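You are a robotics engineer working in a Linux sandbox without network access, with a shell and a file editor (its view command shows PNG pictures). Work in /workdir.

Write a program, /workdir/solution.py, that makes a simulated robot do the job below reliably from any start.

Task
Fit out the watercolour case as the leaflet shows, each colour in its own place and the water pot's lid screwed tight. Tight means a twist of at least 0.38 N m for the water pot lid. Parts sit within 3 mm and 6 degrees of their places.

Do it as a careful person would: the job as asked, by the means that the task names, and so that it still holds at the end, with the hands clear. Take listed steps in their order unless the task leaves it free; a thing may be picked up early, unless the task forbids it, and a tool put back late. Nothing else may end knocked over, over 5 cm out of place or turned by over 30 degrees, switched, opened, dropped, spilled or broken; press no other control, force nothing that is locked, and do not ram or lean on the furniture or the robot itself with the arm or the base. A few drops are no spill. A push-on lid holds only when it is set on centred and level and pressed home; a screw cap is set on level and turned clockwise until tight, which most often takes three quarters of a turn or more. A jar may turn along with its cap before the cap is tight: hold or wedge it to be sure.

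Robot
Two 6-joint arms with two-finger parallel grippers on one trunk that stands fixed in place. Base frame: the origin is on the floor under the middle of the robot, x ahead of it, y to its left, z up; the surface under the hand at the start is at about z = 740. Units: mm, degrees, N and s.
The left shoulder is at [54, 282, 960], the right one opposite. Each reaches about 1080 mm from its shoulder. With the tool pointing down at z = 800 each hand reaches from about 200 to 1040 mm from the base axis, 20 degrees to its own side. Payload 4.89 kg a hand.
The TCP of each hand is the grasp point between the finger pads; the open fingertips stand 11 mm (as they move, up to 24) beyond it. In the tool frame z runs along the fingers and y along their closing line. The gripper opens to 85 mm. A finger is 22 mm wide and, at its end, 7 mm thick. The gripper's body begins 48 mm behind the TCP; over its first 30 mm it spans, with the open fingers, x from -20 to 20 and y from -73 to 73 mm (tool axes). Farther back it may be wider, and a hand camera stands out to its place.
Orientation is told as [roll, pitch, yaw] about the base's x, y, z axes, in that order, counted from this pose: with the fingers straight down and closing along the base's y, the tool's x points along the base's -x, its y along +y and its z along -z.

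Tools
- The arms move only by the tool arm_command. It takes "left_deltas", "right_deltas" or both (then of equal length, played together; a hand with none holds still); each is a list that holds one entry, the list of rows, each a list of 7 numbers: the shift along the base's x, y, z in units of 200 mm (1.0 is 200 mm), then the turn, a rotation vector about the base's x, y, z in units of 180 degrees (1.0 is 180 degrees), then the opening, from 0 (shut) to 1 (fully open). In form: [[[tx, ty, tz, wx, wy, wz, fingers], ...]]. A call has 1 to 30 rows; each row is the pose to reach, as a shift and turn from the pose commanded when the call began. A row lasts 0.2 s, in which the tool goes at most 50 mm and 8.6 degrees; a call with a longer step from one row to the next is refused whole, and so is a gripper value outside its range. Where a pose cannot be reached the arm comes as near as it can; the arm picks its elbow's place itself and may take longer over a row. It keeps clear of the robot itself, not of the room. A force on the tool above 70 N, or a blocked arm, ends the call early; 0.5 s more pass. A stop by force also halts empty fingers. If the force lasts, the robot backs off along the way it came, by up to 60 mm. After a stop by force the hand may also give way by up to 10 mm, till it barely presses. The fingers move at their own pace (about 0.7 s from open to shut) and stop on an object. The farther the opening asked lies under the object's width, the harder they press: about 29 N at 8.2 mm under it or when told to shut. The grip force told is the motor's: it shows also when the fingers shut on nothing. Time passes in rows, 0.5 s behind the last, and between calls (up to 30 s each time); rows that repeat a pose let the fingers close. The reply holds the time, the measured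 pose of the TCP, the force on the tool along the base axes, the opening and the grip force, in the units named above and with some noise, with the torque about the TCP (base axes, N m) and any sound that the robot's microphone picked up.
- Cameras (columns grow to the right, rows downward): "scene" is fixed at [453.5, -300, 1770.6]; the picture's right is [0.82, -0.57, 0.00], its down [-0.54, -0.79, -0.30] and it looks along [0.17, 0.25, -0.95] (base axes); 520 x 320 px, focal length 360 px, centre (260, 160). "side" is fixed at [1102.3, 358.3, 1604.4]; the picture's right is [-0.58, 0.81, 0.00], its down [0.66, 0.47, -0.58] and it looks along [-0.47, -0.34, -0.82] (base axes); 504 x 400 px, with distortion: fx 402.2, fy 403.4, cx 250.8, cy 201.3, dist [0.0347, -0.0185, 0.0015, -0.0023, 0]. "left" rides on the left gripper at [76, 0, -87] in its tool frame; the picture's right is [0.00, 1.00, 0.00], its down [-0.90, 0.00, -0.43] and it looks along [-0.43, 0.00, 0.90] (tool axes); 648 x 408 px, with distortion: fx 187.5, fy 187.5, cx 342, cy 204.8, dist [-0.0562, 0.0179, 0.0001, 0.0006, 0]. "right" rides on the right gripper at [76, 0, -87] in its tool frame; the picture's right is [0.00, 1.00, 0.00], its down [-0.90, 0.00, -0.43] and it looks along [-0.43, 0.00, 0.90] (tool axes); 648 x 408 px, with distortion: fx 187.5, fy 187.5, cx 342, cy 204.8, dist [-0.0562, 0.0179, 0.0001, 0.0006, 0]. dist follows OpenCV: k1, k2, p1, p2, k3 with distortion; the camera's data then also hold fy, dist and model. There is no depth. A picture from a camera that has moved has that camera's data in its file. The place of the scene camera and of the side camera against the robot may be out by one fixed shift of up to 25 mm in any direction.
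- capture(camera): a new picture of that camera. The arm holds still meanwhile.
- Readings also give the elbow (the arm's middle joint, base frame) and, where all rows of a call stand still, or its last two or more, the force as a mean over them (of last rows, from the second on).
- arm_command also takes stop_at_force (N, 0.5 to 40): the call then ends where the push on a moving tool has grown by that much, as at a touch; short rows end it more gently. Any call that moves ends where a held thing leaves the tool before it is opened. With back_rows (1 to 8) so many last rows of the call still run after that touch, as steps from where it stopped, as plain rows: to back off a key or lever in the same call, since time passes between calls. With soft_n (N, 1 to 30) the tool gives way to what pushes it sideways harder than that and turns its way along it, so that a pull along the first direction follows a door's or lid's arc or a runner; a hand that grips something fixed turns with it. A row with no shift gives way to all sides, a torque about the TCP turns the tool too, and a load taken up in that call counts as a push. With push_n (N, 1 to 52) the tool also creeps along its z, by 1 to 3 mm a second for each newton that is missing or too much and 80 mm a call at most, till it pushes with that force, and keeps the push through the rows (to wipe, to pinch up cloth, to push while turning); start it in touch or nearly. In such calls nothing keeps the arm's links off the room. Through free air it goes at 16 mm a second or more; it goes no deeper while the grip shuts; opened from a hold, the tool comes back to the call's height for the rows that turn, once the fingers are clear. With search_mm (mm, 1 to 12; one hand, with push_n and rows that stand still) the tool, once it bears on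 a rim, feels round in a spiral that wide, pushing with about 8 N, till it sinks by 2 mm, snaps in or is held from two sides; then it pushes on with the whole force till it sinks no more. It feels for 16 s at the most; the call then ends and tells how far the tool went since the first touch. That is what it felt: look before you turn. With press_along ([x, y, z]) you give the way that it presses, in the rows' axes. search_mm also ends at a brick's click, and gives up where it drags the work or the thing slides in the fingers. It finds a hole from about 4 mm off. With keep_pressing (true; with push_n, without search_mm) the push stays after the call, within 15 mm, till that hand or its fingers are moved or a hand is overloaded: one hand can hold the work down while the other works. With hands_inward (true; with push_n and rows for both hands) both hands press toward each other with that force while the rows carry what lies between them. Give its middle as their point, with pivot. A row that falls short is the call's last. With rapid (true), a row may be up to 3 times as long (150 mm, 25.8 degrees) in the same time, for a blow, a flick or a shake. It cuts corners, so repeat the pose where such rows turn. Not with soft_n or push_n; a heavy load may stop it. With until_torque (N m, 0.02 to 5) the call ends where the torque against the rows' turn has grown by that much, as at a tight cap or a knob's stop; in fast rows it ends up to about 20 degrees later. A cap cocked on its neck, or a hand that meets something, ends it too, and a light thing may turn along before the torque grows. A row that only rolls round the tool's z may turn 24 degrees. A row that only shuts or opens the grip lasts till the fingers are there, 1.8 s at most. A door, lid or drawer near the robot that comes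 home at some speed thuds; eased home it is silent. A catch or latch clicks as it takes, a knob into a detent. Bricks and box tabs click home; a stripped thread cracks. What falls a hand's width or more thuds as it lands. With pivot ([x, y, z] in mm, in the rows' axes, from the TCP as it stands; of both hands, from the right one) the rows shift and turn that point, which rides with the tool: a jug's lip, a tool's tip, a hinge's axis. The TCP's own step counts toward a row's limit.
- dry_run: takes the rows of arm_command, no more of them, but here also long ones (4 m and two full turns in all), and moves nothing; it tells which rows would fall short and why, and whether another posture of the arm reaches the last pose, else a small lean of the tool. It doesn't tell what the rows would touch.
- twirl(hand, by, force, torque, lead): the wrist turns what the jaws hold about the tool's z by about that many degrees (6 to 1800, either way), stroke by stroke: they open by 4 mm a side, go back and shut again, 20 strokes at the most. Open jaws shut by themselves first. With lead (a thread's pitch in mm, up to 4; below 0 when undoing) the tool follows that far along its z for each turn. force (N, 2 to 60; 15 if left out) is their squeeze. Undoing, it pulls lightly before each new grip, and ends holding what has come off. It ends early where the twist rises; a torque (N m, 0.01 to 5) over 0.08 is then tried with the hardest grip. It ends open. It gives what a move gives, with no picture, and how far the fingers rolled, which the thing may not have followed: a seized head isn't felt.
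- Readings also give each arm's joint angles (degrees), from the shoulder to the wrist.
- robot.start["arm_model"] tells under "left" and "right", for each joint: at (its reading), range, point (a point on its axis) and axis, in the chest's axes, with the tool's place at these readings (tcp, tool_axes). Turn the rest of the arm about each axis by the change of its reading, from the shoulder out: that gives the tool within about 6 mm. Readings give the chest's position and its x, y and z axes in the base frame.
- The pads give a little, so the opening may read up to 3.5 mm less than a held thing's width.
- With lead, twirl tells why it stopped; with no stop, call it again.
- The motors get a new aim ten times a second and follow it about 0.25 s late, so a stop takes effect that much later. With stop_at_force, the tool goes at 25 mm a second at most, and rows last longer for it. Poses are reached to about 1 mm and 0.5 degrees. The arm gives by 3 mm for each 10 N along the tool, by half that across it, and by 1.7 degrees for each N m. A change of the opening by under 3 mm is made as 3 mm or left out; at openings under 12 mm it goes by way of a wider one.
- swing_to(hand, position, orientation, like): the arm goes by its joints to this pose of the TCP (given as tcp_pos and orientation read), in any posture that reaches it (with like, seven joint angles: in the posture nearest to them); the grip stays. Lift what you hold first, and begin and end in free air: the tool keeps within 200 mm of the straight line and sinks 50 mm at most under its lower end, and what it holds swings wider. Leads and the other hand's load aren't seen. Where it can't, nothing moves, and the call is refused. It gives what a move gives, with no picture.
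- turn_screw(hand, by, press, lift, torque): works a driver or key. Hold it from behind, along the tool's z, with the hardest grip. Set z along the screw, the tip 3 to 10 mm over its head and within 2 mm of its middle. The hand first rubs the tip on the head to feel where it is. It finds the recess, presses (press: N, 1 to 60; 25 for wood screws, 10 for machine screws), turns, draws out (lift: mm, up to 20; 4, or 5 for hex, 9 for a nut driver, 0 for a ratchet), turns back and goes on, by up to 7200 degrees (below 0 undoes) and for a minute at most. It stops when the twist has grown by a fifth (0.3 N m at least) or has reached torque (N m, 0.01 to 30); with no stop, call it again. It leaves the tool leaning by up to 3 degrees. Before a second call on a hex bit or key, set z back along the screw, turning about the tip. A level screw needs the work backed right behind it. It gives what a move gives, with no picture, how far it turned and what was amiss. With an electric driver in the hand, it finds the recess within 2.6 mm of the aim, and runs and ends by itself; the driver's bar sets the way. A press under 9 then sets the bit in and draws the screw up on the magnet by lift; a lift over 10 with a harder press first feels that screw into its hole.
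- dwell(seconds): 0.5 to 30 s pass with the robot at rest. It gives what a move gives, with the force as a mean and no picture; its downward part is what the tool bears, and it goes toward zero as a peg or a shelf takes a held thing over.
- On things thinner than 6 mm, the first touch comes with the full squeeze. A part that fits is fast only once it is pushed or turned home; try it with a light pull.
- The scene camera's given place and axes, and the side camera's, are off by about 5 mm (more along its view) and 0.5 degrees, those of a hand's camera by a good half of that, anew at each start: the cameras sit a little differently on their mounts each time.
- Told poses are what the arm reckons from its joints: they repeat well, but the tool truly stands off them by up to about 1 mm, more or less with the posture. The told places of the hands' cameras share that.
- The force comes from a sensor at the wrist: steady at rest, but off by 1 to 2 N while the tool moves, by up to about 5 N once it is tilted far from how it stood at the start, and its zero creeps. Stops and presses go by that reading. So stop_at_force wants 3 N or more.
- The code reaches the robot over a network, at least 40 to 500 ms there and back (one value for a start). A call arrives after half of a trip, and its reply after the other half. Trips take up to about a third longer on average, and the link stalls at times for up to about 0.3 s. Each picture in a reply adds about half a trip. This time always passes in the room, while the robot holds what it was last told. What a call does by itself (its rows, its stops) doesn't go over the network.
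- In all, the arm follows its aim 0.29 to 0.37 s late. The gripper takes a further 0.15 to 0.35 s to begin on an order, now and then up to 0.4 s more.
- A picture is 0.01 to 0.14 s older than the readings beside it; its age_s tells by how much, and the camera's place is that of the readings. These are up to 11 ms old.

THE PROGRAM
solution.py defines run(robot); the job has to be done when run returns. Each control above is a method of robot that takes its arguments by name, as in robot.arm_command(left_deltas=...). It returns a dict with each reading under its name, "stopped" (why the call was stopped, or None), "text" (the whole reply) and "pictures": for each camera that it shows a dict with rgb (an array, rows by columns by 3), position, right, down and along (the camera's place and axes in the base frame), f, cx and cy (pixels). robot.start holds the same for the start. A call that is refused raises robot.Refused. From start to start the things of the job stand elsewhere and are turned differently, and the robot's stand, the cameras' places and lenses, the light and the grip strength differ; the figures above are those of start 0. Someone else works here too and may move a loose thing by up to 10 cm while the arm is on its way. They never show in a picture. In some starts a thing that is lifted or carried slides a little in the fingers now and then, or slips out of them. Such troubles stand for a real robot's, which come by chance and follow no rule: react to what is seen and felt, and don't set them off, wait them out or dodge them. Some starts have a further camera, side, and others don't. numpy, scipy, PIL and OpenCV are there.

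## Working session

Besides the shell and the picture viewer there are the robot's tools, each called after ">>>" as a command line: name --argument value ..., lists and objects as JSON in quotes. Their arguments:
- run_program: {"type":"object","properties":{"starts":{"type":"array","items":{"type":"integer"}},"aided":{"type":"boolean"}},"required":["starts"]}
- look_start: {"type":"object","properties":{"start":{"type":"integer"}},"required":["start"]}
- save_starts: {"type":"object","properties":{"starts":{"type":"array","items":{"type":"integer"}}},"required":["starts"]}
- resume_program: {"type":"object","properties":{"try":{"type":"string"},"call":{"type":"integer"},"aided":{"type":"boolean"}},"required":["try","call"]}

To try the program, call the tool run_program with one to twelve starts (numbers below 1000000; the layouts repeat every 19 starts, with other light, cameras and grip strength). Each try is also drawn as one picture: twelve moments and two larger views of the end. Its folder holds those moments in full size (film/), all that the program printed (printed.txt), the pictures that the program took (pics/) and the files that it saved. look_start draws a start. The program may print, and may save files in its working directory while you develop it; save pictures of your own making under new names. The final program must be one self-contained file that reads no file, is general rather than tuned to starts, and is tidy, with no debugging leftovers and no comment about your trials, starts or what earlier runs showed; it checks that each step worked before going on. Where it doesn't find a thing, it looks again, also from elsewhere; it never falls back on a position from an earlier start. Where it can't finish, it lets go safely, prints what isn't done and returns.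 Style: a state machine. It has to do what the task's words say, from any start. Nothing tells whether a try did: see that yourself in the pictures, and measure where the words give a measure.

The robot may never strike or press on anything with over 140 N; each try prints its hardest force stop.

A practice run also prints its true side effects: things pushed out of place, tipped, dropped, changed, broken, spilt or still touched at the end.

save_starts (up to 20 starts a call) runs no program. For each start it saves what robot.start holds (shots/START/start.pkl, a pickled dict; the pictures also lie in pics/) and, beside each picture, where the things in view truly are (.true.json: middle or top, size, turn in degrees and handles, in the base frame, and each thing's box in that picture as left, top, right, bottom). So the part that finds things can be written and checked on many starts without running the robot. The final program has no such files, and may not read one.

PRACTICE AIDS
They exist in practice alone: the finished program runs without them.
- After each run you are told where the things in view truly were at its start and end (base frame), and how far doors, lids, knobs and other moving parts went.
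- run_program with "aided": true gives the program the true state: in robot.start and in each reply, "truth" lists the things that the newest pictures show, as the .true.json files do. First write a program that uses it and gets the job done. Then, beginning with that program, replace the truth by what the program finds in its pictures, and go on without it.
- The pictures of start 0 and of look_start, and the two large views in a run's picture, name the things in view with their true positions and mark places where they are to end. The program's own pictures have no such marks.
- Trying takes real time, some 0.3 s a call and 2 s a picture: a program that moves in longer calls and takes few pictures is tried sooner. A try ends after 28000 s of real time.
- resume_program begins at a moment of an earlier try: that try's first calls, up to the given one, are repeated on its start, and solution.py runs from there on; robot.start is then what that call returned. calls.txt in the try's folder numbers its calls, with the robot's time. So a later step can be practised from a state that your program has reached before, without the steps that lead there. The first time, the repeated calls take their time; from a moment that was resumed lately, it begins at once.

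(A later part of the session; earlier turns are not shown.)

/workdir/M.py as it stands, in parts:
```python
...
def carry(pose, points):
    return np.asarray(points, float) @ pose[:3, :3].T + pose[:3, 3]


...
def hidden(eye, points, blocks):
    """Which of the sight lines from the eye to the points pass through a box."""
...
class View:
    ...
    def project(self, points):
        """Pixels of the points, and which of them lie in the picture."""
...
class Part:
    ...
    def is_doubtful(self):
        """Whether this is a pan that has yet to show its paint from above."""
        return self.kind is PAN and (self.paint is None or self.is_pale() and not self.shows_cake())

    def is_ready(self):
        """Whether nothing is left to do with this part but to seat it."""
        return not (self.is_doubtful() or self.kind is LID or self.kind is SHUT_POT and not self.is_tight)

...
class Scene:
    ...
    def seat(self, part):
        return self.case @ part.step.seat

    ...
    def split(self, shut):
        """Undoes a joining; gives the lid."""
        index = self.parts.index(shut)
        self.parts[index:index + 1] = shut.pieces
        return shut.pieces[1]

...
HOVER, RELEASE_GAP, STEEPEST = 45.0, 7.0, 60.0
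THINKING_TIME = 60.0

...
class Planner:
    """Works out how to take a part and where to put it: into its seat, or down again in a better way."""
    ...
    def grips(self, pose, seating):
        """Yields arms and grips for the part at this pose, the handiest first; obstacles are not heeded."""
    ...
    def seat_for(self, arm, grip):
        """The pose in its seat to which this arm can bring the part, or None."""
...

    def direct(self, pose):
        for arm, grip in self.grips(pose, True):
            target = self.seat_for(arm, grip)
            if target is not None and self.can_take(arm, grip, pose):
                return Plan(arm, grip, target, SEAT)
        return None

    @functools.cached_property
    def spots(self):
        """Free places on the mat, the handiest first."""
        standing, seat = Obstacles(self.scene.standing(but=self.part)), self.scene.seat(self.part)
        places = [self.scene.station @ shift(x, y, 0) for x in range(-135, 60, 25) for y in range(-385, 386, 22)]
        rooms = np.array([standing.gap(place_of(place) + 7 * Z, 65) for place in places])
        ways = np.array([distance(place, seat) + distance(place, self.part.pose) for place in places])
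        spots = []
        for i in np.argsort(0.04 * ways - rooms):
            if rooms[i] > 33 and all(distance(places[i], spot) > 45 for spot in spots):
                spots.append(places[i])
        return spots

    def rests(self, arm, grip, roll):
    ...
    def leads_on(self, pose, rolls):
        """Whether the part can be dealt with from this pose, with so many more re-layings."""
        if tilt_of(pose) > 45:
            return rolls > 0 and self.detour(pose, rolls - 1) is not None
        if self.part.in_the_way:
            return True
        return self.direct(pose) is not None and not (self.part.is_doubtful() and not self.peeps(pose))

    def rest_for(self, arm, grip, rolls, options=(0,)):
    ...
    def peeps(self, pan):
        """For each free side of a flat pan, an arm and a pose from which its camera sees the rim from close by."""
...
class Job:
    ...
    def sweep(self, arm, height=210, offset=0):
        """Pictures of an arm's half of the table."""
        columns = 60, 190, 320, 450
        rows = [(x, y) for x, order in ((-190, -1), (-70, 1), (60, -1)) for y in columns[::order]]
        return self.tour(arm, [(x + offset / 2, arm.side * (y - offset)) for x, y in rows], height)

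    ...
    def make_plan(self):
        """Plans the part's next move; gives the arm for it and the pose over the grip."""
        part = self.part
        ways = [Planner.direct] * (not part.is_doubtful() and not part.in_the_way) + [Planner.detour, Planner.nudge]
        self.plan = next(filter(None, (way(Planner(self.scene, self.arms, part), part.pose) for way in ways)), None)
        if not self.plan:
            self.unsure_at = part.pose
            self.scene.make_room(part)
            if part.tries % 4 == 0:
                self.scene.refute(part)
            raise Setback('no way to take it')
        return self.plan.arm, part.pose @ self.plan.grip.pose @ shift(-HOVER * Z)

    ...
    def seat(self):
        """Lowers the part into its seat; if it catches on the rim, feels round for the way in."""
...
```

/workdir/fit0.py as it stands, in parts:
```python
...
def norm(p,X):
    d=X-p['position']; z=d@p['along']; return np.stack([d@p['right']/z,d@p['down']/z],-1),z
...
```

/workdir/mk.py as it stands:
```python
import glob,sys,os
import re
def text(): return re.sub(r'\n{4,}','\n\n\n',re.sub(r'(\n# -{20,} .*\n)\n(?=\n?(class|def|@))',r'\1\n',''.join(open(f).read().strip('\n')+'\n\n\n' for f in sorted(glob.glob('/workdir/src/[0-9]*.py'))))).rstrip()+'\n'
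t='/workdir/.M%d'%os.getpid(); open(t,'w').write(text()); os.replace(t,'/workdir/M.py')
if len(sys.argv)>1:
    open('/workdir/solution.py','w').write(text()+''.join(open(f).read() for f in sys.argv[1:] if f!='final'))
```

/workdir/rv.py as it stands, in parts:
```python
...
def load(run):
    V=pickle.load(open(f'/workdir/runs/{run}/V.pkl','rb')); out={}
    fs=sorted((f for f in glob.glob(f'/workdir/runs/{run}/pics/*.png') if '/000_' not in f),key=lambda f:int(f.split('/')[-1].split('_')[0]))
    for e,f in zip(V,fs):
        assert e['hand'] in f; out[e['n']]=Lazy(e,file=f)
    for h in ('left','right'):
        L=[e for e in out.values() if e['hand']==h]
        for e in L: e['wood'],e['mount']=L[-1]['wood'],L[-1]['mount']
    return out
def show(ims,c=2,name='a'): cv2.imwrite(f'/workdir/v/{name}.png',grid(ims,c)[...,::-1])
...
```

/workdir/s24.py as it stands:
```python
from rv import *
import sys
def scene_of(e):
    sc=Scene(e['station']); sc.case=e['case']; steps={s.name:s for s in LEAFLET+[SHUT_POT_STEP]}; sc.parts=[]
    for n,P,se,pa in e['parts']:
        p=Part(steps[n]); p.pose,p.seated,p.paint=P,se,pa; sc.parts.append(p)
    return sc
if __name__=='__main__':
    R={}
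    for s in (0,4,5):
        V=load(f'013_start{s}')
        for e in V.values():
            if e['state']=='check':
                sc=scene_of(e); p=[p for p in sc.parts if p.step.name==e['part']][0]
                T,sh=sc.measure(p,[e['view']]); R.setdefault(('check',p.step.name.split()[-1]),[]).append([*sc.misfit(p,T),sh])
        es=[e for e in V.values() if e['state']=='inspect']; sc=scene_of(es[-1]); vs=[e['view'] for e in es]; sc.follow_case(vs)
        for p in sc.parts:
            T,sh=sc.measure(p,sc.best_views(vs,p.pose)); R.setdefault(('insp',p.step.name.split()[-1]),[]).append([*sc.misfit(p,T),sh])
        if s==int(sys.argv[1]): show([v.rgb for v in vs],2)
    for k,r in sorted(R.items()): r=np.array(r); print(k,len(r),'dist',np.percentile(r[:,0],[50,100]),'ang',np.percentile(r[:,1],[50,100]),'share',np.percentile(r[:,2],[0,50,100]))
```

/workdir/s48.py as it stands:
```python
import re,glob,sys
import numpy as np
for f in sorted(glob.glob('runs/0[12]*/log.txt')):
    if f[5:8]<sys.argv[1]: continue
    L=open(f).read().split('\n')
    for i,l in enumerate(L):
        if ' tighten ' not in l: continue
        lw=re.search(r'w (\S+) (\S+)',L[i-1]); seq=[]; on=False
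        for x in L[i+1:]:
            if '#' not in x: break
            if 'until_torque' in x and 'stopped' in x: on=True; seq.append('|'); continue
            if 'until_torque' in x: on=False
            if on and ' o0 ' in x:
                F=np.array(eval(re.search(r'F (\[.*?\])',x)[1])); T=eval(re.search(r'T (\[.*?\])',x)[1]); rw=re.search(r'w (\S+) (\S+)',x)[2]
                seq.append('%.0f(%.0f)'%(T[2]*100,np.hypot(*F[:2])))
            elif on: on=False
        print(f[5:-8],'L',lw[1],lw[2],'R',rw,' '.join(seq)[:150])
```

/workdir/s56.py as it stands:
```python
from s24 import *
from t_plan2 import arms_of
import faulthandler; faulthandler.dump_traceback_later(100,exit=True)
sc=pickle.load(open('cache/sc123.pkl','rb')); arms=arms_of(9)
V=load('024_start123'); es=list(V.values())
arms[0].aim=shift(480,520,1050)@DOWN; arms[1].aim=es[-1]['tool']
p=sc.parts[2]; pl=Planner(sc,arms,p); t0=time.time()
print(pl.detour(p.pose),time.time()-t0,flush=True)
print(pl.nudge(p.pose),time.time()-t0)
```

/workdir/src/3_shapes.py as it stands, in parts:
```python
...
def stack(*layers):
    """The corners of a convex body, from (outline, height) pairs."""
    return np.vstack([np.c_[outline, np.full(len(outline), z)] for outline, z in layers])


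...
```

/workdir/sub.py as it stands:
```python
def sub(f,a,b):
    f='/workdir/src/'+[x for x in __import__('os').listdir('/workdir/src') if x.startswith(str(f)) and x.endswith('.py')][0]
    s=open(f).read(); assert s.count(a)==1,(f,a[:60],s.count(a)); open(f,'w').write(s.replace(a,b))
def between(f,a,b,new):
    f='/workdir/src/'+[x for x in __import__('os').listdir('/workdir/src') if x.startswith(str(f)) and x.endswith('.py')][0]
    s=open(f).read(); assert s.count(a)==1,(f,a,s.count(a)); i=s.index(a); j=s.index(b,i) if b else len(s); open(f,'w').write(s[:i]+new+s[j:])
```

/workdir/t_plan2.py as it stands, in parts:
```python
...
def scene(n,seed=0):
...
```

```bash
cd /workdir; export OMP_NUM_THREADS=1; cat > ed2.py <<'E'
from sub import *
sub(9,"((-190, -1), (-70, 1), (60, -1))","((-190, 1), (-70, -1), (60, 1))")
sub(8,'''        if self.part.in_the_way:
            return True
        return self.direct(pose) is not None and not (self.part.is_doubtful() and not self.peeps(pose))
''','''        if self.part.is_doubtful() and not self.peeps(pose):
            return False
        return self.direct(pose) is not None if self.is_seat_free else not self.part.is_bound_for_seat()
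''')
sub(8,'''    def direct(self, pose):
''','''    @functools.cached_property
    def is_seat_free(self):
        return any(self.seat_for(arm, grip) is not None for arm, grip in self.grips(self.scene.seat(self.part), True))

    def direct(self, pose):
''')
sub(6,'''    def is_ready(self):
''','''    def is_bound_for_seat(self):
        return not (self.is_doubtful() or self.in_the_way)

    def is_ready(self):
''')
sub(9,"[Planner.direct] * (not part.is_doubtful() and not part.in_the_way) +","[Planner.direct] * part.is_bound_for_seat() +")
E
python ed2.py; python mk.py; (python t_plan2.py 'range(1,10)' '[1]' > o1.txt & python t_plan2.py 'range(10,19)' '[1]' > o2.txt; wait); cut -c1-330 o1.txt o2.txt; python s56.py | cut -c1-100 | tail -4
```

```text
1 [ 715. -159.]: 2s
2 [716. -10.]: 1s
3 [715.  41.]: 2s
4 [816. -11.]: 1s
5 [715.  -9.]: 1s
6 [815.  40.]: 1s
7 [666.  -9.]: 2s
8 [815.  41.]: 1s
9 [ 715. -159.]: 1s
10 [665.  40.]: sponge:r[0>0 w40+14 t0>0]r[0>0 w26+14] 2s
11 [715.  41.]: 1s
12 [666. -59.]: blue pa:l[0>0 w19+9 E3.0 t0>0]NUDGEl[0>0 w19+14 t0>0]l[0>0 w30+14](3s) sponge:r[0>0 w40+14 t0>0]r[0>0 w26+14] 5s
13 [ 815. -160.]: sponge:r[5>30 w40+14 t29>0]r[0>0 w26+14] 2s
14 [815.  -9.]: 1s
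15 [665. -59.]: 1s
16 [ 815. -109.]: 2s
17 [715. -10.]: 1s
18 [715.  40.]: 1s
None 60.27627110481262
None 60.386712312698364
```

```bash
cd /workdir; export OMP_NUM_THREADS=1; python - <<'E'
from sub import *
sub(8,"THINKING_TIME = 60.0","THINKING_TIME = 30.0")
E
python mk.py shim.py; (python t_sur2.py 024_start123 024_start134 022_start104 022_start101 024_start124 & python t_sur2.py 024_start117 022_start100 022_start106 022_start110 024_start137; wait); awk 'length>120' M.py
```

```text
024_start123 26 14s  | low [(0.5, 'black pan'), (0.56, 'white pan')]
024_start117 26 22s  [beige pan/beige s0.40 at[523. 343. 747.] e4.1 tilt 0/56 ?] | low [(0.4, 'beige pan'), (0.51, 'red pan')]
024_start134 26 17s  [beige pan/green s0.37 at[752. 302. 747.] e17.2 tilt 0/0] (sponge s0.69 t22) | low [(0.37, 'beige pan'), (0.62, 'dish')]
022_start100 26 14s  | low [(0.54, 'beige pan'), (0.54, 'red pan')]
022_start104 26 15s  | low [(0.54, 'orange pan'), (0.54, 'red pan')]
022_start106 26 14s  (sponge s0.79 t16) | low [(0.45, 'yellow pan'), (0.47, 'green pan')]
022_start101 26 13s  (lid s0.65 t9) | low [(0.48, 'yellow pan'), (0.55, 'brown pan')]
022_start110 26 12s  | low [(0.47, 'orange pan'), (0.51, 'black pan')]
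024_start124 26 11s  | low [(0.52, 'orange pan'), (0.55, 'beige pan')]
024_start137 26 12s  (water pot s0.80 t15) | low [(0.54, 'brown pan'), (0.56, 'beige pan')]
```

>>> run_program --starts '[200,201,202,203,204,205,206,207,208,209,210,211]'

```text
start 200: the program ran to its end; ended at 1123 s after 534 calls; force stops 0; side effects: none; picture: runs/025_start200/film.png
truly, at the start (base frame, mm): watercolour case middle [665.0, 40.0, 760.0], turned -90.0 degrees; pan rail middle [499.0, -294.0, 753.0], turned -101.0 degrees; white paint pan middle [563.0, 464.0, 756.0], turned 34.0 degrees; yellow paint pan middle [651.0, 393.0, 756.0], turned 106.0 degrees; orange paint pan middle [591.0, 516.0, 747.0], turned -18.0 degrees; red paint pan middle [642.0, 344.0, 756.0], turned 117.0 degrees; pink paint pan middle [493.0, 386.0, 756.0], turned 163.0 degrees; purple paint pan middle [745.0, 545.0, 747.0], turned -87.0 degrees; pan rail middle [606.0, -349.0, 753.0], turned 75.0 degrees; blue paint pan middle [514.0, 437.0, 756.0], turned -167.0 degrees; teal paint pan middle [690.0, 515.0, 747.0], turned -84.0 degrees; green paint pan middle [579.0, 340.0, 756.0], turned -12.0 degrees; beige paint pan middle [601.0, 273.0, 756.0], turned -161.0 degrees; brown paint pan middle [724.0, 462.0, 756.0], turned 33.0 degrees; black paint pan middle [513.0, 197.0, 756.0], turned -79.0 degrees; china mixing dish middle [728.0, -377.0, 756.0], turned -120.0 degrees
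truly, at the end (base frame, mm): watercolour case middle [665.0, 40.0, 760.0], turned -90.0 degrees; pan rail middle [710.0, 96.0, 761.0], turned -90.0 degrees; white paint pan middle [710.0, 161.0, 767.0], turned -90.0 degrees; yellow paint pan middle [710.0, 134.0, 767.0], turned 90.0 degrees; orange paint pan middle [709.0, 109.0, 767.0], turned -91.0 degrees; red paint pan middle [710.0, 83.0, 767.0], turned 90.0 degrees; pink paint pan middle [709.0, 57.0, 767.0], turned 90.0 degrees; purple paint pan middle [710.0, 31.0, 767.0], turned 90.0 degrees; pan rail middle [649.0, 96.0, 761.0], turned 90.0 degrees; blue paint pan middle [649.0, 160.0, 767.0], turned 90.0 degrees; teal paint pan middle [649.0, 134.0, 767.0], turned -90.0 degrees; green paint pan middle [649.0, 108.0, 767.0], turned -90.0 degrees; beige paint pan middle [649.0, 83.0, 767.0], turned -90.0 degrees; brown paint pan middle [649.0, 57.0, 767.0], turned 90.0 degrees; black paint pan middle [648.0, 32.0, 767.0], turned -90.0 degrees; china mixing dish middle [648.0, -48.0, 764.0], turned -90.0 degrees
Setback with the front rail: stopped in row 5 (right hand): the held thing left the tool; the commanded pose is now the measured one
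Setback with the yellow pan: stopped in row 5 (left hand): the held thing left the tool; the commanded pose is now the measured one
The case is fitted out.
t 1123.0 cpu 57

start 201: the program ran to its end; ended at 1146 s after 583 calls; force stops 0; side effects: none; picture: runs/025_start201/film.png
truly, at the start (base frame, mm): watercolour case middle [715.0, 40.0, 760.0], turned -90.0 degrees; pan rail middle [578.0, -314.0, 753.0], turned 80.0 degrees; white paint pan middle [749.0, 248.0, 756.0], turned 116.0 degrees; yellow paint pan middle [562.0, 210.0, 756.0], turned 115.0 degrees; orange paint pan middle [529.0, 423.0, 752.0], turned 109.0 degrees; red paint pan middle [799.0, 508.0, 747.0], turned -169.0 degrees; pink paint pan middle [712.0, 426.0, 756.0], turned -132.0 degrees; purple paint pan middle [667.0, 292.0, 756.0], turned 160.0 degrees; pan rail middle [650.0, -245.0, 753.0], turned -90.0 degrees; blue paint pan middle [622.0, 541.0, 747.0], turned -95.0 degrees; teal paint pan middle [568.0, 164.0, 756.0], turned 45.0 degrees; green paint pan middle [576.0, 256.0, 756.0], turned 98.0 degrees; beige paint pan middle [687.0, 541.0, 747.0], turned 48.0 degrees; brown paint pan middle [785.0, 437.0, 756.0], turned 124.0 degrees; black paint pan middle [713.0, 296.0, 756.0], turned 97.0 degrees; china mixing dish middle [752.0, -360.0, 756.0], turned -94.0 degrees
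truly, at the end (base frame, mm): watercolour case middle [715.0, 40.0, 760.0], turned -90.0 degrees; pan rail middle [699.0, 96.0, 761.0], turned 90.0 degrees; white paint pan middle [761.0, 160.0, 767.0], turned 90.0 degrees; yellow paint pan middle [761.0, 135.0, 767.0], turned 90.0 degrees; orange paint pan middle [760.0, 108.0, 767.0], turned 90.0 degrees; red paint pan middle [761.0, 83.0, 767.0], turned 91.0 degrees; pink paint pan middle [760.0, 57.0, 767.0], turned -90.0 degrees; purple paint pan middle [760.0, 31.0, 767.0], turned 90.0 degrees; pan rail middle [761.0, 96.0, 761.0], turned -90.0 degrees; blue paint pan middle [699.0, 160.0, 767.0], turned -90.0 degrees; teal paint pan middle [699.0, 134.0, 767.0], turned 91.0 degrees; green paint pan middle [700.0, 108.0, 767.0], turned 90.0 degrees; beige paint pan middle [700.0, 82.0, 767.0], turned 91.0 degrees; brown paint pan middle [700.0, 56.0, 767.0], turned -90.0 degrees; black paint pan middle [700.0, 31.0, 767.0], turned 90.0 degrees; china mixing dish middle [699.0, -49.0, 764.0], turned -90.0 degrees
Setback with the pink pan: stopped in row 10 (left hand): the held thing left the tool; the commanded pose is now the measured one
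Setback with the purple pan: it does not go into its seat
Setback with the purple pan: stopped in row 12 (left hand): the held thing left the tool; the commanded pose is now the measured one
Setback with the green pan: the grip missed
The case is fitted out.
t 1146.3 cpu 63

start 202: the program ran to its end; ended at 1188 s after 530 calls; force stops 0; side effects: none; picture: runs/025_start202/film.png
truly, at the start (base frame, mm): watercolour case middle [665.0, -60.0, 760.0], turned -90.0 degrees; pan rail middle [530.0, -345.0, 753.0], turned -90.0 degrees; white paint pan middle [668.0, 164.0, 756.0], turned -1.0 degrees; yellow paint pan middle [475.0, 268.0, 747.0], turned 23.0 degrees; orange paint pan middle [538.0, 314.0, 756.0], turned -64.0 degrees; red paint pan middle [587.0, 139.0, 756.0], turned 56.0 degrees; pink paint pan middle [643.0, 386.0, 751.0], turned 164.0 degrees; purple paint pan middle [481.0, 34.0, 752.0], turned 53.0 degrees; pan rail middle [599.0, -322.0, 753.0], turned 103.0 degrees; blue paint pan middle [740.0, 381.0, 747.0], turned 89.0 degrees; teal paint pan middle [710.0, 271.0, 756.0], turned 32.0 degrees; green paint pan middle [743.0, 324.0, 756.0], turned 94.0 degrees; beige paint pan middle [555.0, 207.0, 756.0], turned 177.0 degrees; brown paint pan middle [651.0, 116.0, 756.0], turned 91.0 degrees; black paint pan middle [483.0, 389.0, 747.0], turned -48.0 degrees; china mixing dish middle [662.0, -471.0, 756.0], turned -177.0 degrees
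truly, at the end (base frame, mm): watercolour case middle [665.0, -60.0, 760.0], turned -90.0 degrees; pan rail middle [649.0, -4.0, 761.0], turned -90.0 degrees; white paint pan middle [709.0, 61.0, 767.0], turned 90.0 degrees; yellow paint pan middle [709.0, 34.0, 767.0], turned 90.0 degrees; orange paint pan middle [709.0, 9.0, 767.0], turned -90.0 degrees; red paint pan middle [710.0, -16.0, 767.0], turned 90.0 degrees; pink paint pan middle [709.0, -43.0, 767.0], turned 90.0 degrees; purple paint pan middle [710.0, -68.0, 767.0], turned 91.0 degrees; pan rail middle [709.0, -4.0, 761.0], turned 90.0 degrees; blue paint pan middle [649.0, 60.0, 767.0], turned 90.0 degrees; teal paint pan middle [649.0, 35.0, 767.0], turned -90.0 degrees; green paint pan middle [648.0, 8.0, 767.0], turned 90.0 degrees; beige paint pan middle [649.0, -17.0, 767.0], turned 90.0 degrees; brown paint pan middle [649.0, -43.0, 767.0], turned 90.0 degrees; black paint pan middle [649.0, -69.0, 767.0], turned -90.0 degrees; china mixing dish middle [648.0, -147.0, 764.0], turned -90.0 degrees
The case is fitted out.
t 1188.1 cpu 56

start 203: the program ran to its end; ended at 1144 s after 642 calls; force stops 0; side effects: none; picture: runs/025_start203/film.png
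truly, at the start (base frame, mm): watercolour case middle [815.0, -160.0, 760.0], turned -90.0 degrees; pan rail middle [715.0, -581.0, 753.0], turned 13.0 degrees; white paint pan middle [850.0, 315.0, 747.0], turned 133.0 degrees; yellow paint pan middle [651.0, -22.0, 756.0], turned 168.0 degrees; orange paint pan middle [765.0, 180.0, 756.0], turned -74.0 degrees; red paint pan middle [823.0, 24.0, 756.0], turned 171.0 degrees; pink paint pan middle [666.0, 47.0, 756.0], turned -76.0 degrees; purple paint pan middle [669.0, 261.0, 756.0], turned -22.0 degrees; pan rail middle [706.0, -447.0, 753.0], turned 82.0 degrees; blue paint pan middle [799.0, 290.0, 747.0], turned 107.0 degrees; teal paint pan middle [731.0, 33.0, 756.0], turned 51.0 degrees; green paint pan middle [842.0, 161.0, 756.0], turned 15.0 degrees; beige paint pan middle [890.0, 21.0, 756.0], turned -111.0 degrees; brown paint pan middle [825.0, 103.0, 756.0], turned -52.0 degrees; black paint pan middle [895.0, 148.0, 756.0], turned 126.0 degrees; china mixing dish middle [874.0, -517.0, 756.0], turned -177.0 degrees
truly, at the end (base frame, mm): watercolour case middle [815.0, -160.0, 760.0], turned -90.0 degrees; pan rail middle [860.0, -105.0, 761.0], turned 90.0 degrees; white paint pan middle [860.0, -41.0, 767.0], turned 90.0 degrees; yellow paint pan middle [860.0, -66.0, 767.0], turned 90.0 degrees; orange paint pan middle [860.0, -92.0, 767.0], turned -90.0 degrees; red paint pan middle [860.0, -117.0, 767.0], turned 90.0 degrees; pink paint pan middle [861.0, -144.0, 767.0], turned -90.0 degrees; purple paint pan middle [861.0, -170.0, 767.0], turned 90.0 degrees; pan rail middle [799.0, -104.0, 761.0], turned 90.0 degrees; blue paint pan middle [800.0, -40.0, 767.0], turned 90.0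 degrees; teal paint pan middle [800.0, -66.0, 767.0], turned 90.0 degrees; green paint pan middle [799.0, -91.0, 767.0], turned 91.0 degrees; beige paint pan middle [799.0, -116.0, 767.0], turned -90.0 degrees; brown paint pan middle [799.0, -142.0, 767.0], turned -90.0 degrees; black paint pan middle [800.0, -168.0, 767.0], turned 90.0 degrees; china mixing dish middle [798.0, -249.0, 764.0], turned -89.0 degrees
Setback with the white pan: the grip missed
Setback with the red pan: it does not go into its seat
Setback with the dish: stopped in row 8 (right hand): the held thing left the tool; the commanded pose is now the measured one
The case is fitted out.
t 1144.3 cpu 60

start 204: the program ran to its end; ended at 1094 s after 542 calls; force stops 0; side effects: none; picture: runs/025_start204/film.png
truly, at the start (base frame, mm): watercolour case middle [815.0, -10.0, 760.0], turned -90.0 degrees; pan rail middle [679.0, -354.0, 753.0], turned -94.0 degrees; white paint pan middle [723.0, 201.0, 756.0], turned -77.0 degrees; yellow paint pan middle [687.0, 313.0, 756.0], turned -147.0 degrees; orange paint pan middle [787.0, 384.0, 756.0], turned 100.0 degrees; red paint pan middle [613.0, 339.0, 747.0], turned 11.0 degrees; pink paint pan middle [767.0, 496.0, 747.0], turned 124.0 degrees; purple paint pan middle [865.0, 377.0, 756.0], turned 42.0 degrees; pan rail middle [750.0, -295.0, 753.0], turned -90.0 degrees; blue paint pan middle [810.0, 237.0, 756.0], turned 21.0 degrees; teal paint pan middle [818.0, 440.0, 747.0], turned 147.0 degrees; green paint pan middle [676.0, 142.0, 756.0], turned 139.0 degrees; beige paint pan middle [819.0, 291.0, 756.0], turned 118.0 degrees; brown paint pan middle [724.0, 410.0, 756.0], turned -147.0 degrees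; black paint pan middle [626.0, 240.0, 751.0], turned 102.0 degrees; china mixing dish middle [894.0, -399.0, 756.0], turned -1.0 degrees
truly, at the end (base frame, mm): watercolour case middle [815.0, -10.0, 760.0], turned -90.0 degrees; pan rail middle [799.0, 45.0, 761.0], turned -90.0 degrees; white paint pan middle [860.0, 110.0, 767.0], turned -90.0 degrees; yellow paint pan middle [860.0, 85.0, 767.0], turned -90.0 degrees; orange paint pan middle [860.0, 58.0, 767.0], turned 90.0 degrees; red paint pan middle [860.0, 32.0, 767.0], turned -90.0 degrees; pink paint pan middle [860.0, 6.0, 767.0], turned 90.0 degrees; purple paint pan middle [860.0, -19.0, 767.0], turned -90.0 degrees; pan rail middle [860.0, 46.0, 761.0], turned 90.0 degrees; blue paint pan middle [799.0, 109.0, 767.0], turned 90.0 degrees; teal paint pan middle [799.0, 84.0, 767.0], turned -90.0 degrees; green paint pan middle [798.0, 59.0, 767.0], turned 90.0 degrees; beige paint pan middle [798.0, 33.0, 767.0], turned 90.0 degrees; brown paint pan middle [799.0, 6.0, 767.0], turned -90.0 degrees; black paint pan middle [799.0, -19.0, 767.0], turned 91.0 degrees; china mixing dish middle [798.0, -99.0, 764.0], turned 90.0 degrees
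The case is fitted out.
t 1093.9 cpu 50

start 205: the program ran to its end; ended at 1077 s after 514 calls; force stops 0; side effects: none; picture: runs/025_start205/film.png
truly, at the start (base frame, mm): watercolour case middle [665.0, -60.0, 760.0], turned -90.0 degrees; pan rail middle [530.0, -345.0, 753.0], turned -90.0 degrees; white paint pan middle [673.0, 336.0, 756.0], turned 155.0 degrees; yellow paint pan middle [483.0, 187.0, 753.0], turned 140.0 degrees; orange paint pan middle [721.0, 362.0, 756.0], turned 120.0 degrees; red paint pan middle [734.0, 324.0, 756.0], turned 88.0 degrees; pink paint pan middle [507.0, 249.0, 756.0], turned -104.0 degrees; purple paint pan middle [530.0, 334.0, 756.0], turned 135.0 degrees; pan rail middle [600.0, -345.0, 753.0], turned -90.0 degrees; blue paint pan middle [677.0, 262.0, 756.0], turned -129.0 degrees; teal paint pan middle [504.0, 102.0, 756.0], turned -15.0 degrees; green paint pan middle [494.0, 388.0, 747.0], turned -65.0 degrees; beige paint pan middle [571.0, 358.0, 756.0], turned 0.0 degrees; brown paint pan middle [692.0, 187.0, 756.0], turned -71.0 degrees; black paint pan middle [587.0, 168.0, 756.0], turned 100.0 degrees; china mixing dish middle [731.0, -425.0, 756.0], turned 127.0 degrees
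truly, at the end (base frame, mm): watercolour case middle [665.0, -60.0, 760.0], turned -90.0 degrees; pan rail middle [650.0, -5.0, 761.0], turned -90.0 degrees; white paint pan middle [711.0, 60.0, 767.0], turned 90.0 degrees; yellow paint pan middle [710.0, 34.0, 767.0], turned 90.0 degrees; orange paint pan middle [710.0, 8.0, 767.0], turned 90.0 degrees; red paint pan middle [711.0, -18.0, 767.0], turned 90.0 degrees; pink paint pan middle [710.0, -43.0, 767.0], turned -90.0 degrees; purple paint pan middle [710.0, -70.0, 767.0], turned 90.0 degrees; pan rail middle [710.0, -5.0, 761.0], turned -90.0 degrees; blue paint pan middle [650.0, 59.0, 767.0], turned -90.0 degrees; teal paint pan middle [650.0, 34.0, 767.0], turned -90.0 degrees; green paint pan middle [650.0, 8.0, 767.0], turned -90.0 degrees; beige paint pan middle [650.0, -18.0, 767.0], turned -90.0 degrees; brown paint pan middle [649.0, -43.0, 767.0], turned -90.0 degrees; black paint pan middle [649.0, -70.0, 767.0], turned 90.0 degrees; china mixing dish middle [649.0, -149.0, 764.0], turned 90.0 degrees
The case is fitted out.
t 1077.1 cpu 48

start 206: the program ran to its end; ended at 1019 s after 543 calls; force stops 0; side effects: none; picture: runs/025_start206/film.png
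truly, at the start (base frame, mm): watercolour case middle [815.0, -110.0, 760.0], turned -90.0 degrees; pan rail middle [680.0, -395.0, 753.0], turned -90.0 degrees; white paint pan middle [914.0, 80.0, 756.0], turned 12.0 degrees; yellow paint pan middle [696.0, 254.0, 756.0], turned 61.0 degrees; orange paint pan middle [845.0, 317.0, 756.0], turned -129.0 degrees; red paint pan middle [678.0, 158.0, 756.0], turned -32.0 degrees; pink paint pan middle [802.0, 220.0, 756.0], turned 108.0 degrees; purple paint pan middle [644.0, 310.0, 756.0], turned 12.0 degrees; pan rail middle [750.0, -395.0, 753.0], turned -90.0 degrees; blue paint pan middle [628.0, 69.0, 752.0], turned -95.0 degrees; teal paint pan middle [645.0, 208.0, 756.0], turned 134.0 degrees; green paint pan middle [740.0, 135.0, 756.0], turned 127.0 degrees; beige paint pan middle [692.0, 62.0, 756.0], turned -40.0 degrees; brown paint pan middle [807.0, 76.0, 756.0], turned -31.0 degrees; black paint pan middle [814.0, 398.0, 747.0], turned -24.0 degrees; china mixing dish middle [882.0, -470.0, 756.0], turned 65.0 degrees
truly, at the end (base frame, mm): watercolour case middle [815.0, -110.0, 760.0], turned -90.0 degrees; pan rail middle [798.0, -54.0, 761.0], turned -90.0 degrees; white paint pan middle [859.0, 10.0, 767.0], turned -90.0 degrees; yellow paint pan middle [859.0, -16.0, 767.0], turned 90.0 degrees; orange paint pan middle [859.0, -42.0, 767.0], turned 90.0 degrees; red paint pan middle [860.0, -67.0, 767.0], turned -89.0 degrees; pink paint pan middle [860.0, -93.0, 767.0], turned 90.0 degrees; purple paint pan middle [860.0, -119.0, 767.0], turned -90.0 degrees; pan rail middle [859.0, -54.0, 761.0], turned -90.0 degrees; blue paint pan middle [798.0, 10.0, 767.0], turned -90.0 degrees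; teal paint pan middle [798.0, -16.0, 767.0], turned 90.0 degrees; green paint pan middle [798.0, -41.0, 767.0], turned 91.0 degrees; beige paint pan middle [798.0, -67.0, 767.0], turned -89.0 degrees; brown paint pan middle [799.0, -93.0, 767.0], turned -89.0 degrees; black paint pan middle [799.0, -119.0, 767.0], turned -90.0 degrees; china mixing dish middle [798.0, -198.0, 764.0], turned 90.0 degrees
Setback with the black pan: stopped in row 12 (left hand): the held thing left the tool; the commanded pose is now the measured one
The case is fitted out.
t 1019.2 cpu 59

start 207: the program ran to its end; ended at 949 s after 533 calls; force stops 0; side effects: none; picture: runs/025_start207/film.png
truly, at the start (base frame, mm): watercolour case middle [715.0, -10.0, 760.0], turned -90.0 degrees; pan rail middle [580.0, -295.0, 753.0], turned -90.0 degrees; white paint pan middle [520.0, 289.0, 747.0], turned 178.0 degrees; yellow paint pan middle [618.0, 405.0, 756.0], turned -127.0 degrees; orange paint pan middle [792.0, 356.0, 756.0], turned -87.0 degrees; red paint pan middle [625.0, 253.0, 756.0], turned -54.0 degrees; pink paint pan middle [672.0, 413.0, 756.0], turned -124.0 degrees; purple paint pan middle [786.0, 408.0, 756.0], turned 98.0 degrees; pan rail middle [650.0, -295.0, 753.0], turned -90.0 degrees; blue paint pan middle [647.0, 484.0, 747.0], turned -46.0 degrees; teal paint pan middle [731.0, 262.0, 756.0], turned -150.0 degrees; green paint pan middle [742.0, 179.0, 756.0], turned -39.0 degrees; beige paint pan middle [742.0, 377.0, 756.0], turned 0.0 degrees; brown paint pan middle [574.0, 261.0, 756.0], turned 113.0 degrees; black paint pan middle [619.0, 319.0, 756.0], turned -15.0 degrees; china mixing dish middle [774.0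, -439.0, 756.0], turned -26.0 degrees
truly, at the end (base frame, mm): watercolour case middle [715.0, -10.0, 760.0], turned -90.0 degrees; pan rail middle [699.0, 46.0, 761.0], turned -90.0 degrees; white paint pan middle [761.0, 110.0, 767.0], turned 89.0 degrees; yellow paint pan middle [761.0, 84.0, 767.0], turned -91.0 degrees; orange paint pan middle [761.0, 58.0, 767.0], turned -90.0 degrees; red paint pan middle [760.0, 33.0, 767.0], turned -90.0 degrees; pink paint pan middle [760.0, 6.0, 767.0], turned -90.0 degrees; purple paint pan middle [761.0, -20.0, 767.0], turned 90.0 degrees; pan rail middle [761.0, 45.0, 761.0], turned -90.0 degrees; blue paint pan middle [699.0, 111.0, 767.0], turned -90.0 degrees; teal paint pan middle [700.0, 84.0, 767.0], turned -90.0 degrees; green paint pan middle [700.0, 58.0, 767.0], turned -90.0 degrees; beige paint pan middle [699.0, 33.0, 767.0], turned -89.0 degrees; brown paint pan middle [699.0, 7.0, 767.0], turned 90.0 degrees; black paint pan middle [698.0, -19.0, 767.0], turned -90.0 degrees; china mixing dish middle [698.0, -99.0, 764.0], turned 90.0 degrees
Setback with the water pot: stopped in row 12 (right hand): the held thing left the tool; the commanded pose is now the measured one
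The case is fitted out.
t 948.9 cpu 51

start 208: the program ran to its end; ended at 1144 s after 538 calls; force stops 0; side effects: none; picture: runs/025_start208/film.png
truly, at the start (base frame, mm): watercolour case middle [715.0, 40.0, 760.0], turned -90.0 degrees; pan rail middle [580.0, -245.0, 753.0], turned -90.0 degrees; white paint pan middle [736.0, 337.0, 756.0], turned -87.0 degrees; yellow paint pan middle [614.0, 281.0, 756.0], turned -125.0 degrees; orange paint pan middle [733.0, 387.0, 756.0], turned -27.0 degrees; red paint pan middle [777.0, 255.0, 756.0], turned -66.0 degrees; pink paint pan middle [670.0, 524.0, 747.0], turned 51.0 degrees; purple paint pan middle [795.0, 383.0, 756.0], turned -76.0 degrees; pan rail middle [650.0, -245.0, 753.0], turned -90.0 degrees; blue paint pan middle [615.0, 490.0, 747.0], turned 83.0 degrees; teal paint pan middle [770.0, 537.0, 747.0], turned -160.0 degrees; green paint pan middle [527.0, 483.0, 747.0], turned -36.0 degrees; beige paint pan middle [547.0, 375.0, 756.0], turned -46.0 degrees; brown paint pan middle [548.0, 222.0, 756.0], turned -10.0 degrees; black paint pan middle [682.0, 460.0, 756.0], turned 128.0 degrees; china mixing dish middle [756.0, -281.0, 756.0], turned -166.0 degrees
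truly, at the end (base frame, mm): watercolour case middle [715.0, 40.0, 760.0], turned -90.0 degrees; pan rail middle [699.0, 96.0, 761.0], turned -90.0 degrees; white paint pan middle [760.0, 161.0, 767.0], turned -90.0 degrees; yellow paint pan middle [759.0, 135.0, 767.0], turned -90.0 degrees; orange paint pan middle [759.0, 109.0, 767.0], turned -90.0 degrees; red paint pan middle [760.0, 83.0, 767.0], turned 90.0 degrees; pink paint pan middle [759.0, 58.0, 767.0], turned 90.0 degrees; purple paint pan middle [760.0, 31.0, 767.0], turned -90.0 degrees; pan rail middle [760.0, 96.0, 761.0], turned -90.0 degrees; blue paint pan middle [699.0, 160.0, 767.0], turned 90.0 degrees; teal paint pan middle [699.0, 134.0, 767.0], turned 90.0 degrees; green paint pan middle [699.0, 108.0, 767.0], turned -90.0 degrees; beige paint pan middle [699.0, 83.0, 767.0], turned -90.0 degrees; brown paint pan middle [700.0, 57.0, 767.0], turned -90.0 degrees; black paint pan middle [699.0, 31.0, 767.0], turned 90.0 degrees; china mixing dish middle [698.0, -48.0, 764.0], turned -89.0 degrees
Setback with the white pan: no way to take it
Setback with the white pan: no way to take it
The case is fitted out.
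t 1143.5 cpu 70

start 209: the program ran to its end; ended at 1019 s after 575 calls; force stops 0; side effects: none; picture: runs/025_start209/film.png
truly, at the start (base frame, mm): watercolour case middle [765.0, -60.0, 760.0], turned -90.0 degrees; pan rail middle [630.0, -345.0, 753.0], turned -90.0 degrees; white paint pan middle [837.0, 186.0, 756.0], turned 53.0 degrees; yellow paint pan middle [666.0, 286.0, 756.0], turned 30.0 degrees; orange paint pan middle [789.0, 123.0, 756.0], turned -166.0 degrees; red paint pan middle [675.0, 196.0, 756.0], turned -107.0 degrees; pink paint pan middle [591.0, 305.0, 756.0], turned -35.0 degrees; purple paint pan middle [649.0, 366.0, 756.0], turned -180.0 degrees; pan rail middle [700.0, -345.0, 753.0], turned -90.0 degrees; blue paint pan middle [714.0, 262.0, 756.0], turned 160.0 degrees; teal paint pan middle [570.0, 194.0, 749.0], turned 118.0 degrees; green paint pan middle [583.0, 258.0, 753.0], turned 105.0 degrees; beige paint pan middle [709.0, 355.0, 756.0], turned -151.0 degrees; brown paint pan middle [806.0, 309.0, 756.0], turned 12.0 degrees; black paint pan middle [820.0, 356.0, 756.0], turned 68.0 degrees; china mixing dish middle [834.0, -445.0, 756.0], turned -73.0 degrees
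truly, at the end (base frame, mm): watercolour case middle [765.0, -60.0, 760.0], turned -90.0 degrees; pan rail middle [749.0, -4.0, 761.0], turned -90.0 degrees; white paint pan middle [810.0, 60.0, 767.0], turned 90.0 degrees; yellow paint pan middle [811.0, 34.0, 767.0], turned -90.0 degrees; orange paint pan middle [811.0, 8.0, 767.0], turned -90.0 degrees; red paint pan middle [811.0, -17.0, 767.0], turned -90.0 degrees; pink paint pan middle [810.0, -43.0, 767.0], turned -90.0 degrees; purple paint pan middle [810.0, -69.0, 767.0], turned 90.0 degrees; pan rail middle [810.0, -4.0, 761.0], turned -90.0 degrees; blue paint pan middle [750.0, 60.0, 767.0], turned 90.0 degrees; teal paint pan middle [750.0, 35.0, 767.0], turned 90.0 degrees; green paint pan middle [750.0, 8.0, 767.0], turned 90.0 degrees; beige paint pan middle [750.0, -18.0, 767.0], turned -90.0 degrees; brown paint pan middle [749.0, -43.0, 767.0], turned -90.0 degrees; black paint pan middle [750.0, -69.0, 767.0], turned 90.0 degrees; china mixing dish middle [748.0, -149.0, 764.0], turned -90.0 degrees
Setback with the yellow pan: the grip missed
Setback with the blue pan: stopped in row 10 (left hand): the held thing left the tool; the commanded pose is now the measured one
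Setback with the brown pan: stopped in row 6 (left hand): the held thing left the tool; the commanded pose is now the measured one
The case is fitted out.
t 1018.5 cpu 58

start 210: the program ran to its end; ended at 1243 s after 601 calls; force stops 0; side effects: none; picture: runs/025_start210/film.png
truly, at the start (base frame, mm): watercolour case middle [715.0, -160.0, 760.0], turned -90.0 degrees; pan rail middle [580.0, -445.0, 753.0], turned -90.0 degrees; white paint pan middle [771.0, 43.0, 756.0], turned 163.0 degrees; yellow paint pan middle [716.0, 123.0, 756.0], turned -72.0 degrees; orange paint pan middle [521.0, 174.0, 749.0], turned 11.0 degrees; red paint pan middle [545.0, 30.0, 756.0], turned -44.0 degrees; pink paint pan middle [564.0, -46.0, 756.0], turned 3.0 degrees; purple paint pan middle [690.0, 214.0, 756.0], turned 161.0 degrees; pan rail middle [650.0, -445.0, 753.0], turned -90.0 degrees; blue paint pan middle [576.0, 315.0, 747.0], turned -69.0 degrees; teal paint pan middle [635.0, 305.0, 747.0], turned -94.0 degrees; green paint pan middle [756.0, 319.0, 747.0], turned 78.0 degrees; beige paint pan middle [606.0, 86.0, 756.0], turned 142.0 degrees; brown paint pan middle [607.0, 164.0, 756.0], turned -20.0 degrees; black paint pan middle [673.0, 67.0, 756.0], turned 116.0 degrees; china mixing dish middle [674.0, -588.0, 756.0], turned -16.0 degrees
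truly, at the end (base frame, mm): watercolour case middle [714.0, -160.0, 760.0], turned -90.0 degrees; pan rail middle [699.0, -104.0, 761.0], turned -90.0 degrees; white paint pan middle [759.0, -39.0, 767.0], turned 90.0 degrees; yellow paint pan middle [760.0, -65.0, 767.0], turned -90.0 degrees; orange paint pan middle [760.0, -91.0, 767.0], turned 90.0 degrees; red paint pan middle [760.0, -116.0, 767.0], turned -90.0 degrees; pink paint pan middle [759.0, -143.0, 767.0], turned 90.0 degrees; purple paint pan middle [760.0, -169.0, 767.0], turned 90.0 degrees; pan rail middle [759.0, -104.0, 761.0], turned -90.0 degrees; blue paint pan middle [698.0, -40.0, 767.0], turned -89.0 degrees; teal paint pan middle [698.0, -66.0, 767.0], turned 90.0 degrees; green paint pan middle [699.0, -92.0, 767.0], turned 90.0 degrees; beige paint pan middle [699.0, -117.0, 767.0], turned 90.0 degrees; brown paint pan middle [698.0, -143.0, 767.0], turned -89.0 degrees; black paint pan middle [698.0, -169.0, 767.0], turned 91.0 degrees; china mixing dish middle [698.0, -248.0, 764.0], turned 90.0 degrees
Setback with the back rail: it is not where it was seen
The case is fitted out.
t 1243.1 cpu 59

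start 211: the program ran to its end; ended at 880 s after 510 calls; force stops 0; side effects: none; picture: runs/025_start211/film.png
truly, at the start (base frame, mm): watercolour case middle [715.0, -10.0, 760.0], turned -90.0 degrees; pan rail middle [587.0, -360.0, 753.0], turned -83.0 degrees; white paint pan middle [543.0, 397.0, 756.0], turned -116.0 degrees; yellow paint pan middle [718.0, 177.0, 756.0], turned 119.0 degrees; orange paint pan middle [690.0, 415.0, 756.0], turned 35.0 degrees; red paint pan middle [522.0, 268.0, 751.0], turned -147.0 degrees; pink paint pan middle [608.0, 322.0, 756.0], turned -84.0 degrees; purple paint pan middle [762.0, 291.0, 756.0], turned -97.0 degrees; pan rail middle [650.0, -295.0, 753.0], turned -90.0 degrees; blue paint pan middle [579.0, 126.0, 756.0], turned 159.0 degrees; teal paint pan middle [640.0, 205.0, 756.0], turned 130.0 degrees; green paint pan middle [639.0, 429.0, 752.0], turned -177.0 degrees; beige paint pan middle [795.0, 398.0, 756.0], turned -90.0 degrees; brown paint pan middle [726.0, 243.0, 756.0], turned 101.0 degrees; black paint pan middle [794.0, 185.0, 756.0], turned 69.0 degrees; china mixing dish middle [785.0, -433.0, 756.0], turned 174.0 degrees
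truly, at the end (base frame, mm): watercolour case middle [715.0, -10.0, 760.0], turned -90.0 degrees; pan rail middle [699.0, 45.0, 761.0], turned -90.0 degrees; white paint pan middle [760.0, 110.0, 767.0], turned -90.0 degrees; yellow paint pan middle [761.0, 84.0, 767.0], turned 90.0 degrees; orange paint pan middle [761.0, 58.0, 767.0], turned -90.0 degrees; red paint pan middle [761.0, 32.0, 767.0], turned 91.0 degrees; pink paint pan middle [760.0, 6.0, 767.0], turned -90.0 degrees; purple paint pan middle [761.0, -20.0, 767.0], turned -90.0 degrees; pan rail middle [761.0, 45.0, 761.0], turned -90.0 degrees; blue paint pan middle [699.0, 109.0, 767.0], turned 90.0 degrees; teal paint pan middle [699.0, 84.0, 767.0], turned 90.0 degrees; green paint pan middle [699.0, 58.0, 767.0], turned 90.0 degrees; beige paint pan middle [698.0, 33.0, 767.0], turned -90.0 degrees; brown paint pan middle [698.0, 7.0, 767.0], turned 90.0 degrees; black paint pan middle [699.0, -19.0, 767.0], turned 90.0 degrees; china mixing dish middle [698.0, -99.0, 764.0], turned -90.0 degrees
The case is fitted out.
t 880.1 cpu 44
```

```bash
cd /workdir; export OMP_NUM_THREADS=1; cp -r src src_025; ls runs/025_start200/film; cat > ends.py <<'E'
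from rv import *
import sys,json
ims=[]
for run in sorted(glob.glob('runs/%s_*'%sys.argv[1])):
    fs=sorted((f for f in glob.glob(run+'/pics/*.png') if '/000_' not in f),key=lambda f:int(f.split('/')[-1].split('_')[0]))
    V=load(run[5:]); es=list(V.values())[-4:]; case=es[-1]['case']
    x,y=np.meshgrid(np.arange(100,-100,-.8),np.arange(165,-165,-.8),indexing='ij'); P=carry(case,np.stack([x,y,0*x+24],-1))
    best=np.full(x.shape,1e9); im=np.zeros(x.shape+(3,),np.uint8)
    for e in es:
        v=e['view']; px,ins=v.project(P); ins&=~hidden(v.eye,P.reshape(-1,3),v.blocks).reshape(x.shape); d=np.where(ins,np.linalg.norm(P-v.eye-[30,0,0],axis=-1),1e9)
        m=d<best; best[m]=d[m]; im[m]=cv2.remap(v.rgb,px.astype(np.float32),None,cv2.INTER_LINEAR)[m]
    cv2.putText(im,run[-3:],(2,14),0,.5,(255,0,0),2); ims.append(im)
show(ims,3)
E
python ends.py 025; python s48.py 025 | cut -c1-200
```

```text
00_0s.png
01_36s.png
02_75s.png
03_115s.png
04_189s.png
05_271s.png
06_378s.png
07_520s.png
08_712s.png
09_835s.png
10_978s.png
11_1123s.png
025_start200 L 37.5 41.1 R 40.8 | 25(1) 32(1) 36(1) 42(1) 47(1) 52(1) 56(1)
025_start201 L 37.2 43.5 R 43.5 | 23(1) 28(1) 33(0) 40(0) 43(0) 48(0) 54(1)
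025_start202 L 36.8 32.0 R 31.5 | 25(0) 30(0) 37(1) 41(1) 45(0) 48(0) 52(1) 56(0)
025_start203 L 37.2 28.2 R 28.2 | 21(1) 28(1) 36(1) 41(1) 46(0) 50(0) 56(0)
025_start204 L 37.2 24.7 R 25.0 | 25(1) 30(1) 36(1) 41(1) 45(1) 50(1) 56(1)
025_start205 L 38.0 33.4 R 34.0 | 26(1) 30(1) 36(1) 41(1) 44(1) 51(1) 55(1)
025_start206 L 37.7 33.8 R 33.2 | 22(1) 27(1) 32(1) 37(1) 43(1) 48(1) 53(1)
025_start207 L 37.2 31.8 R 32.2 | 23(1) 28(1) 34(0) 38(0) 43(0) 49(1) 50(1) 54(1)
025_start208 L 37.2 37.9 R 36.9 | 22(1) 27(1) 31(2) 38(2) 42(2) 49(2) 53(2)
025_start209 L 37.6 39.8 R 39.7 | 23(1) 31(1) 36(1) 42(1) 47(1) 52(0) 57(0)
025_start210 L 37.7 27.0 R 26.6 | 25(0) 30(0) 36(1) 39(0) 45(0) 49(0) 52(1) 55(1) 58(0)
025_start211 L 37.7 35.7 R 35.6 | 22(1) 26(1) 33(1) 36(1) 40(1) 40(1) 40(1) 41(1) 49(2) 52(2)
```

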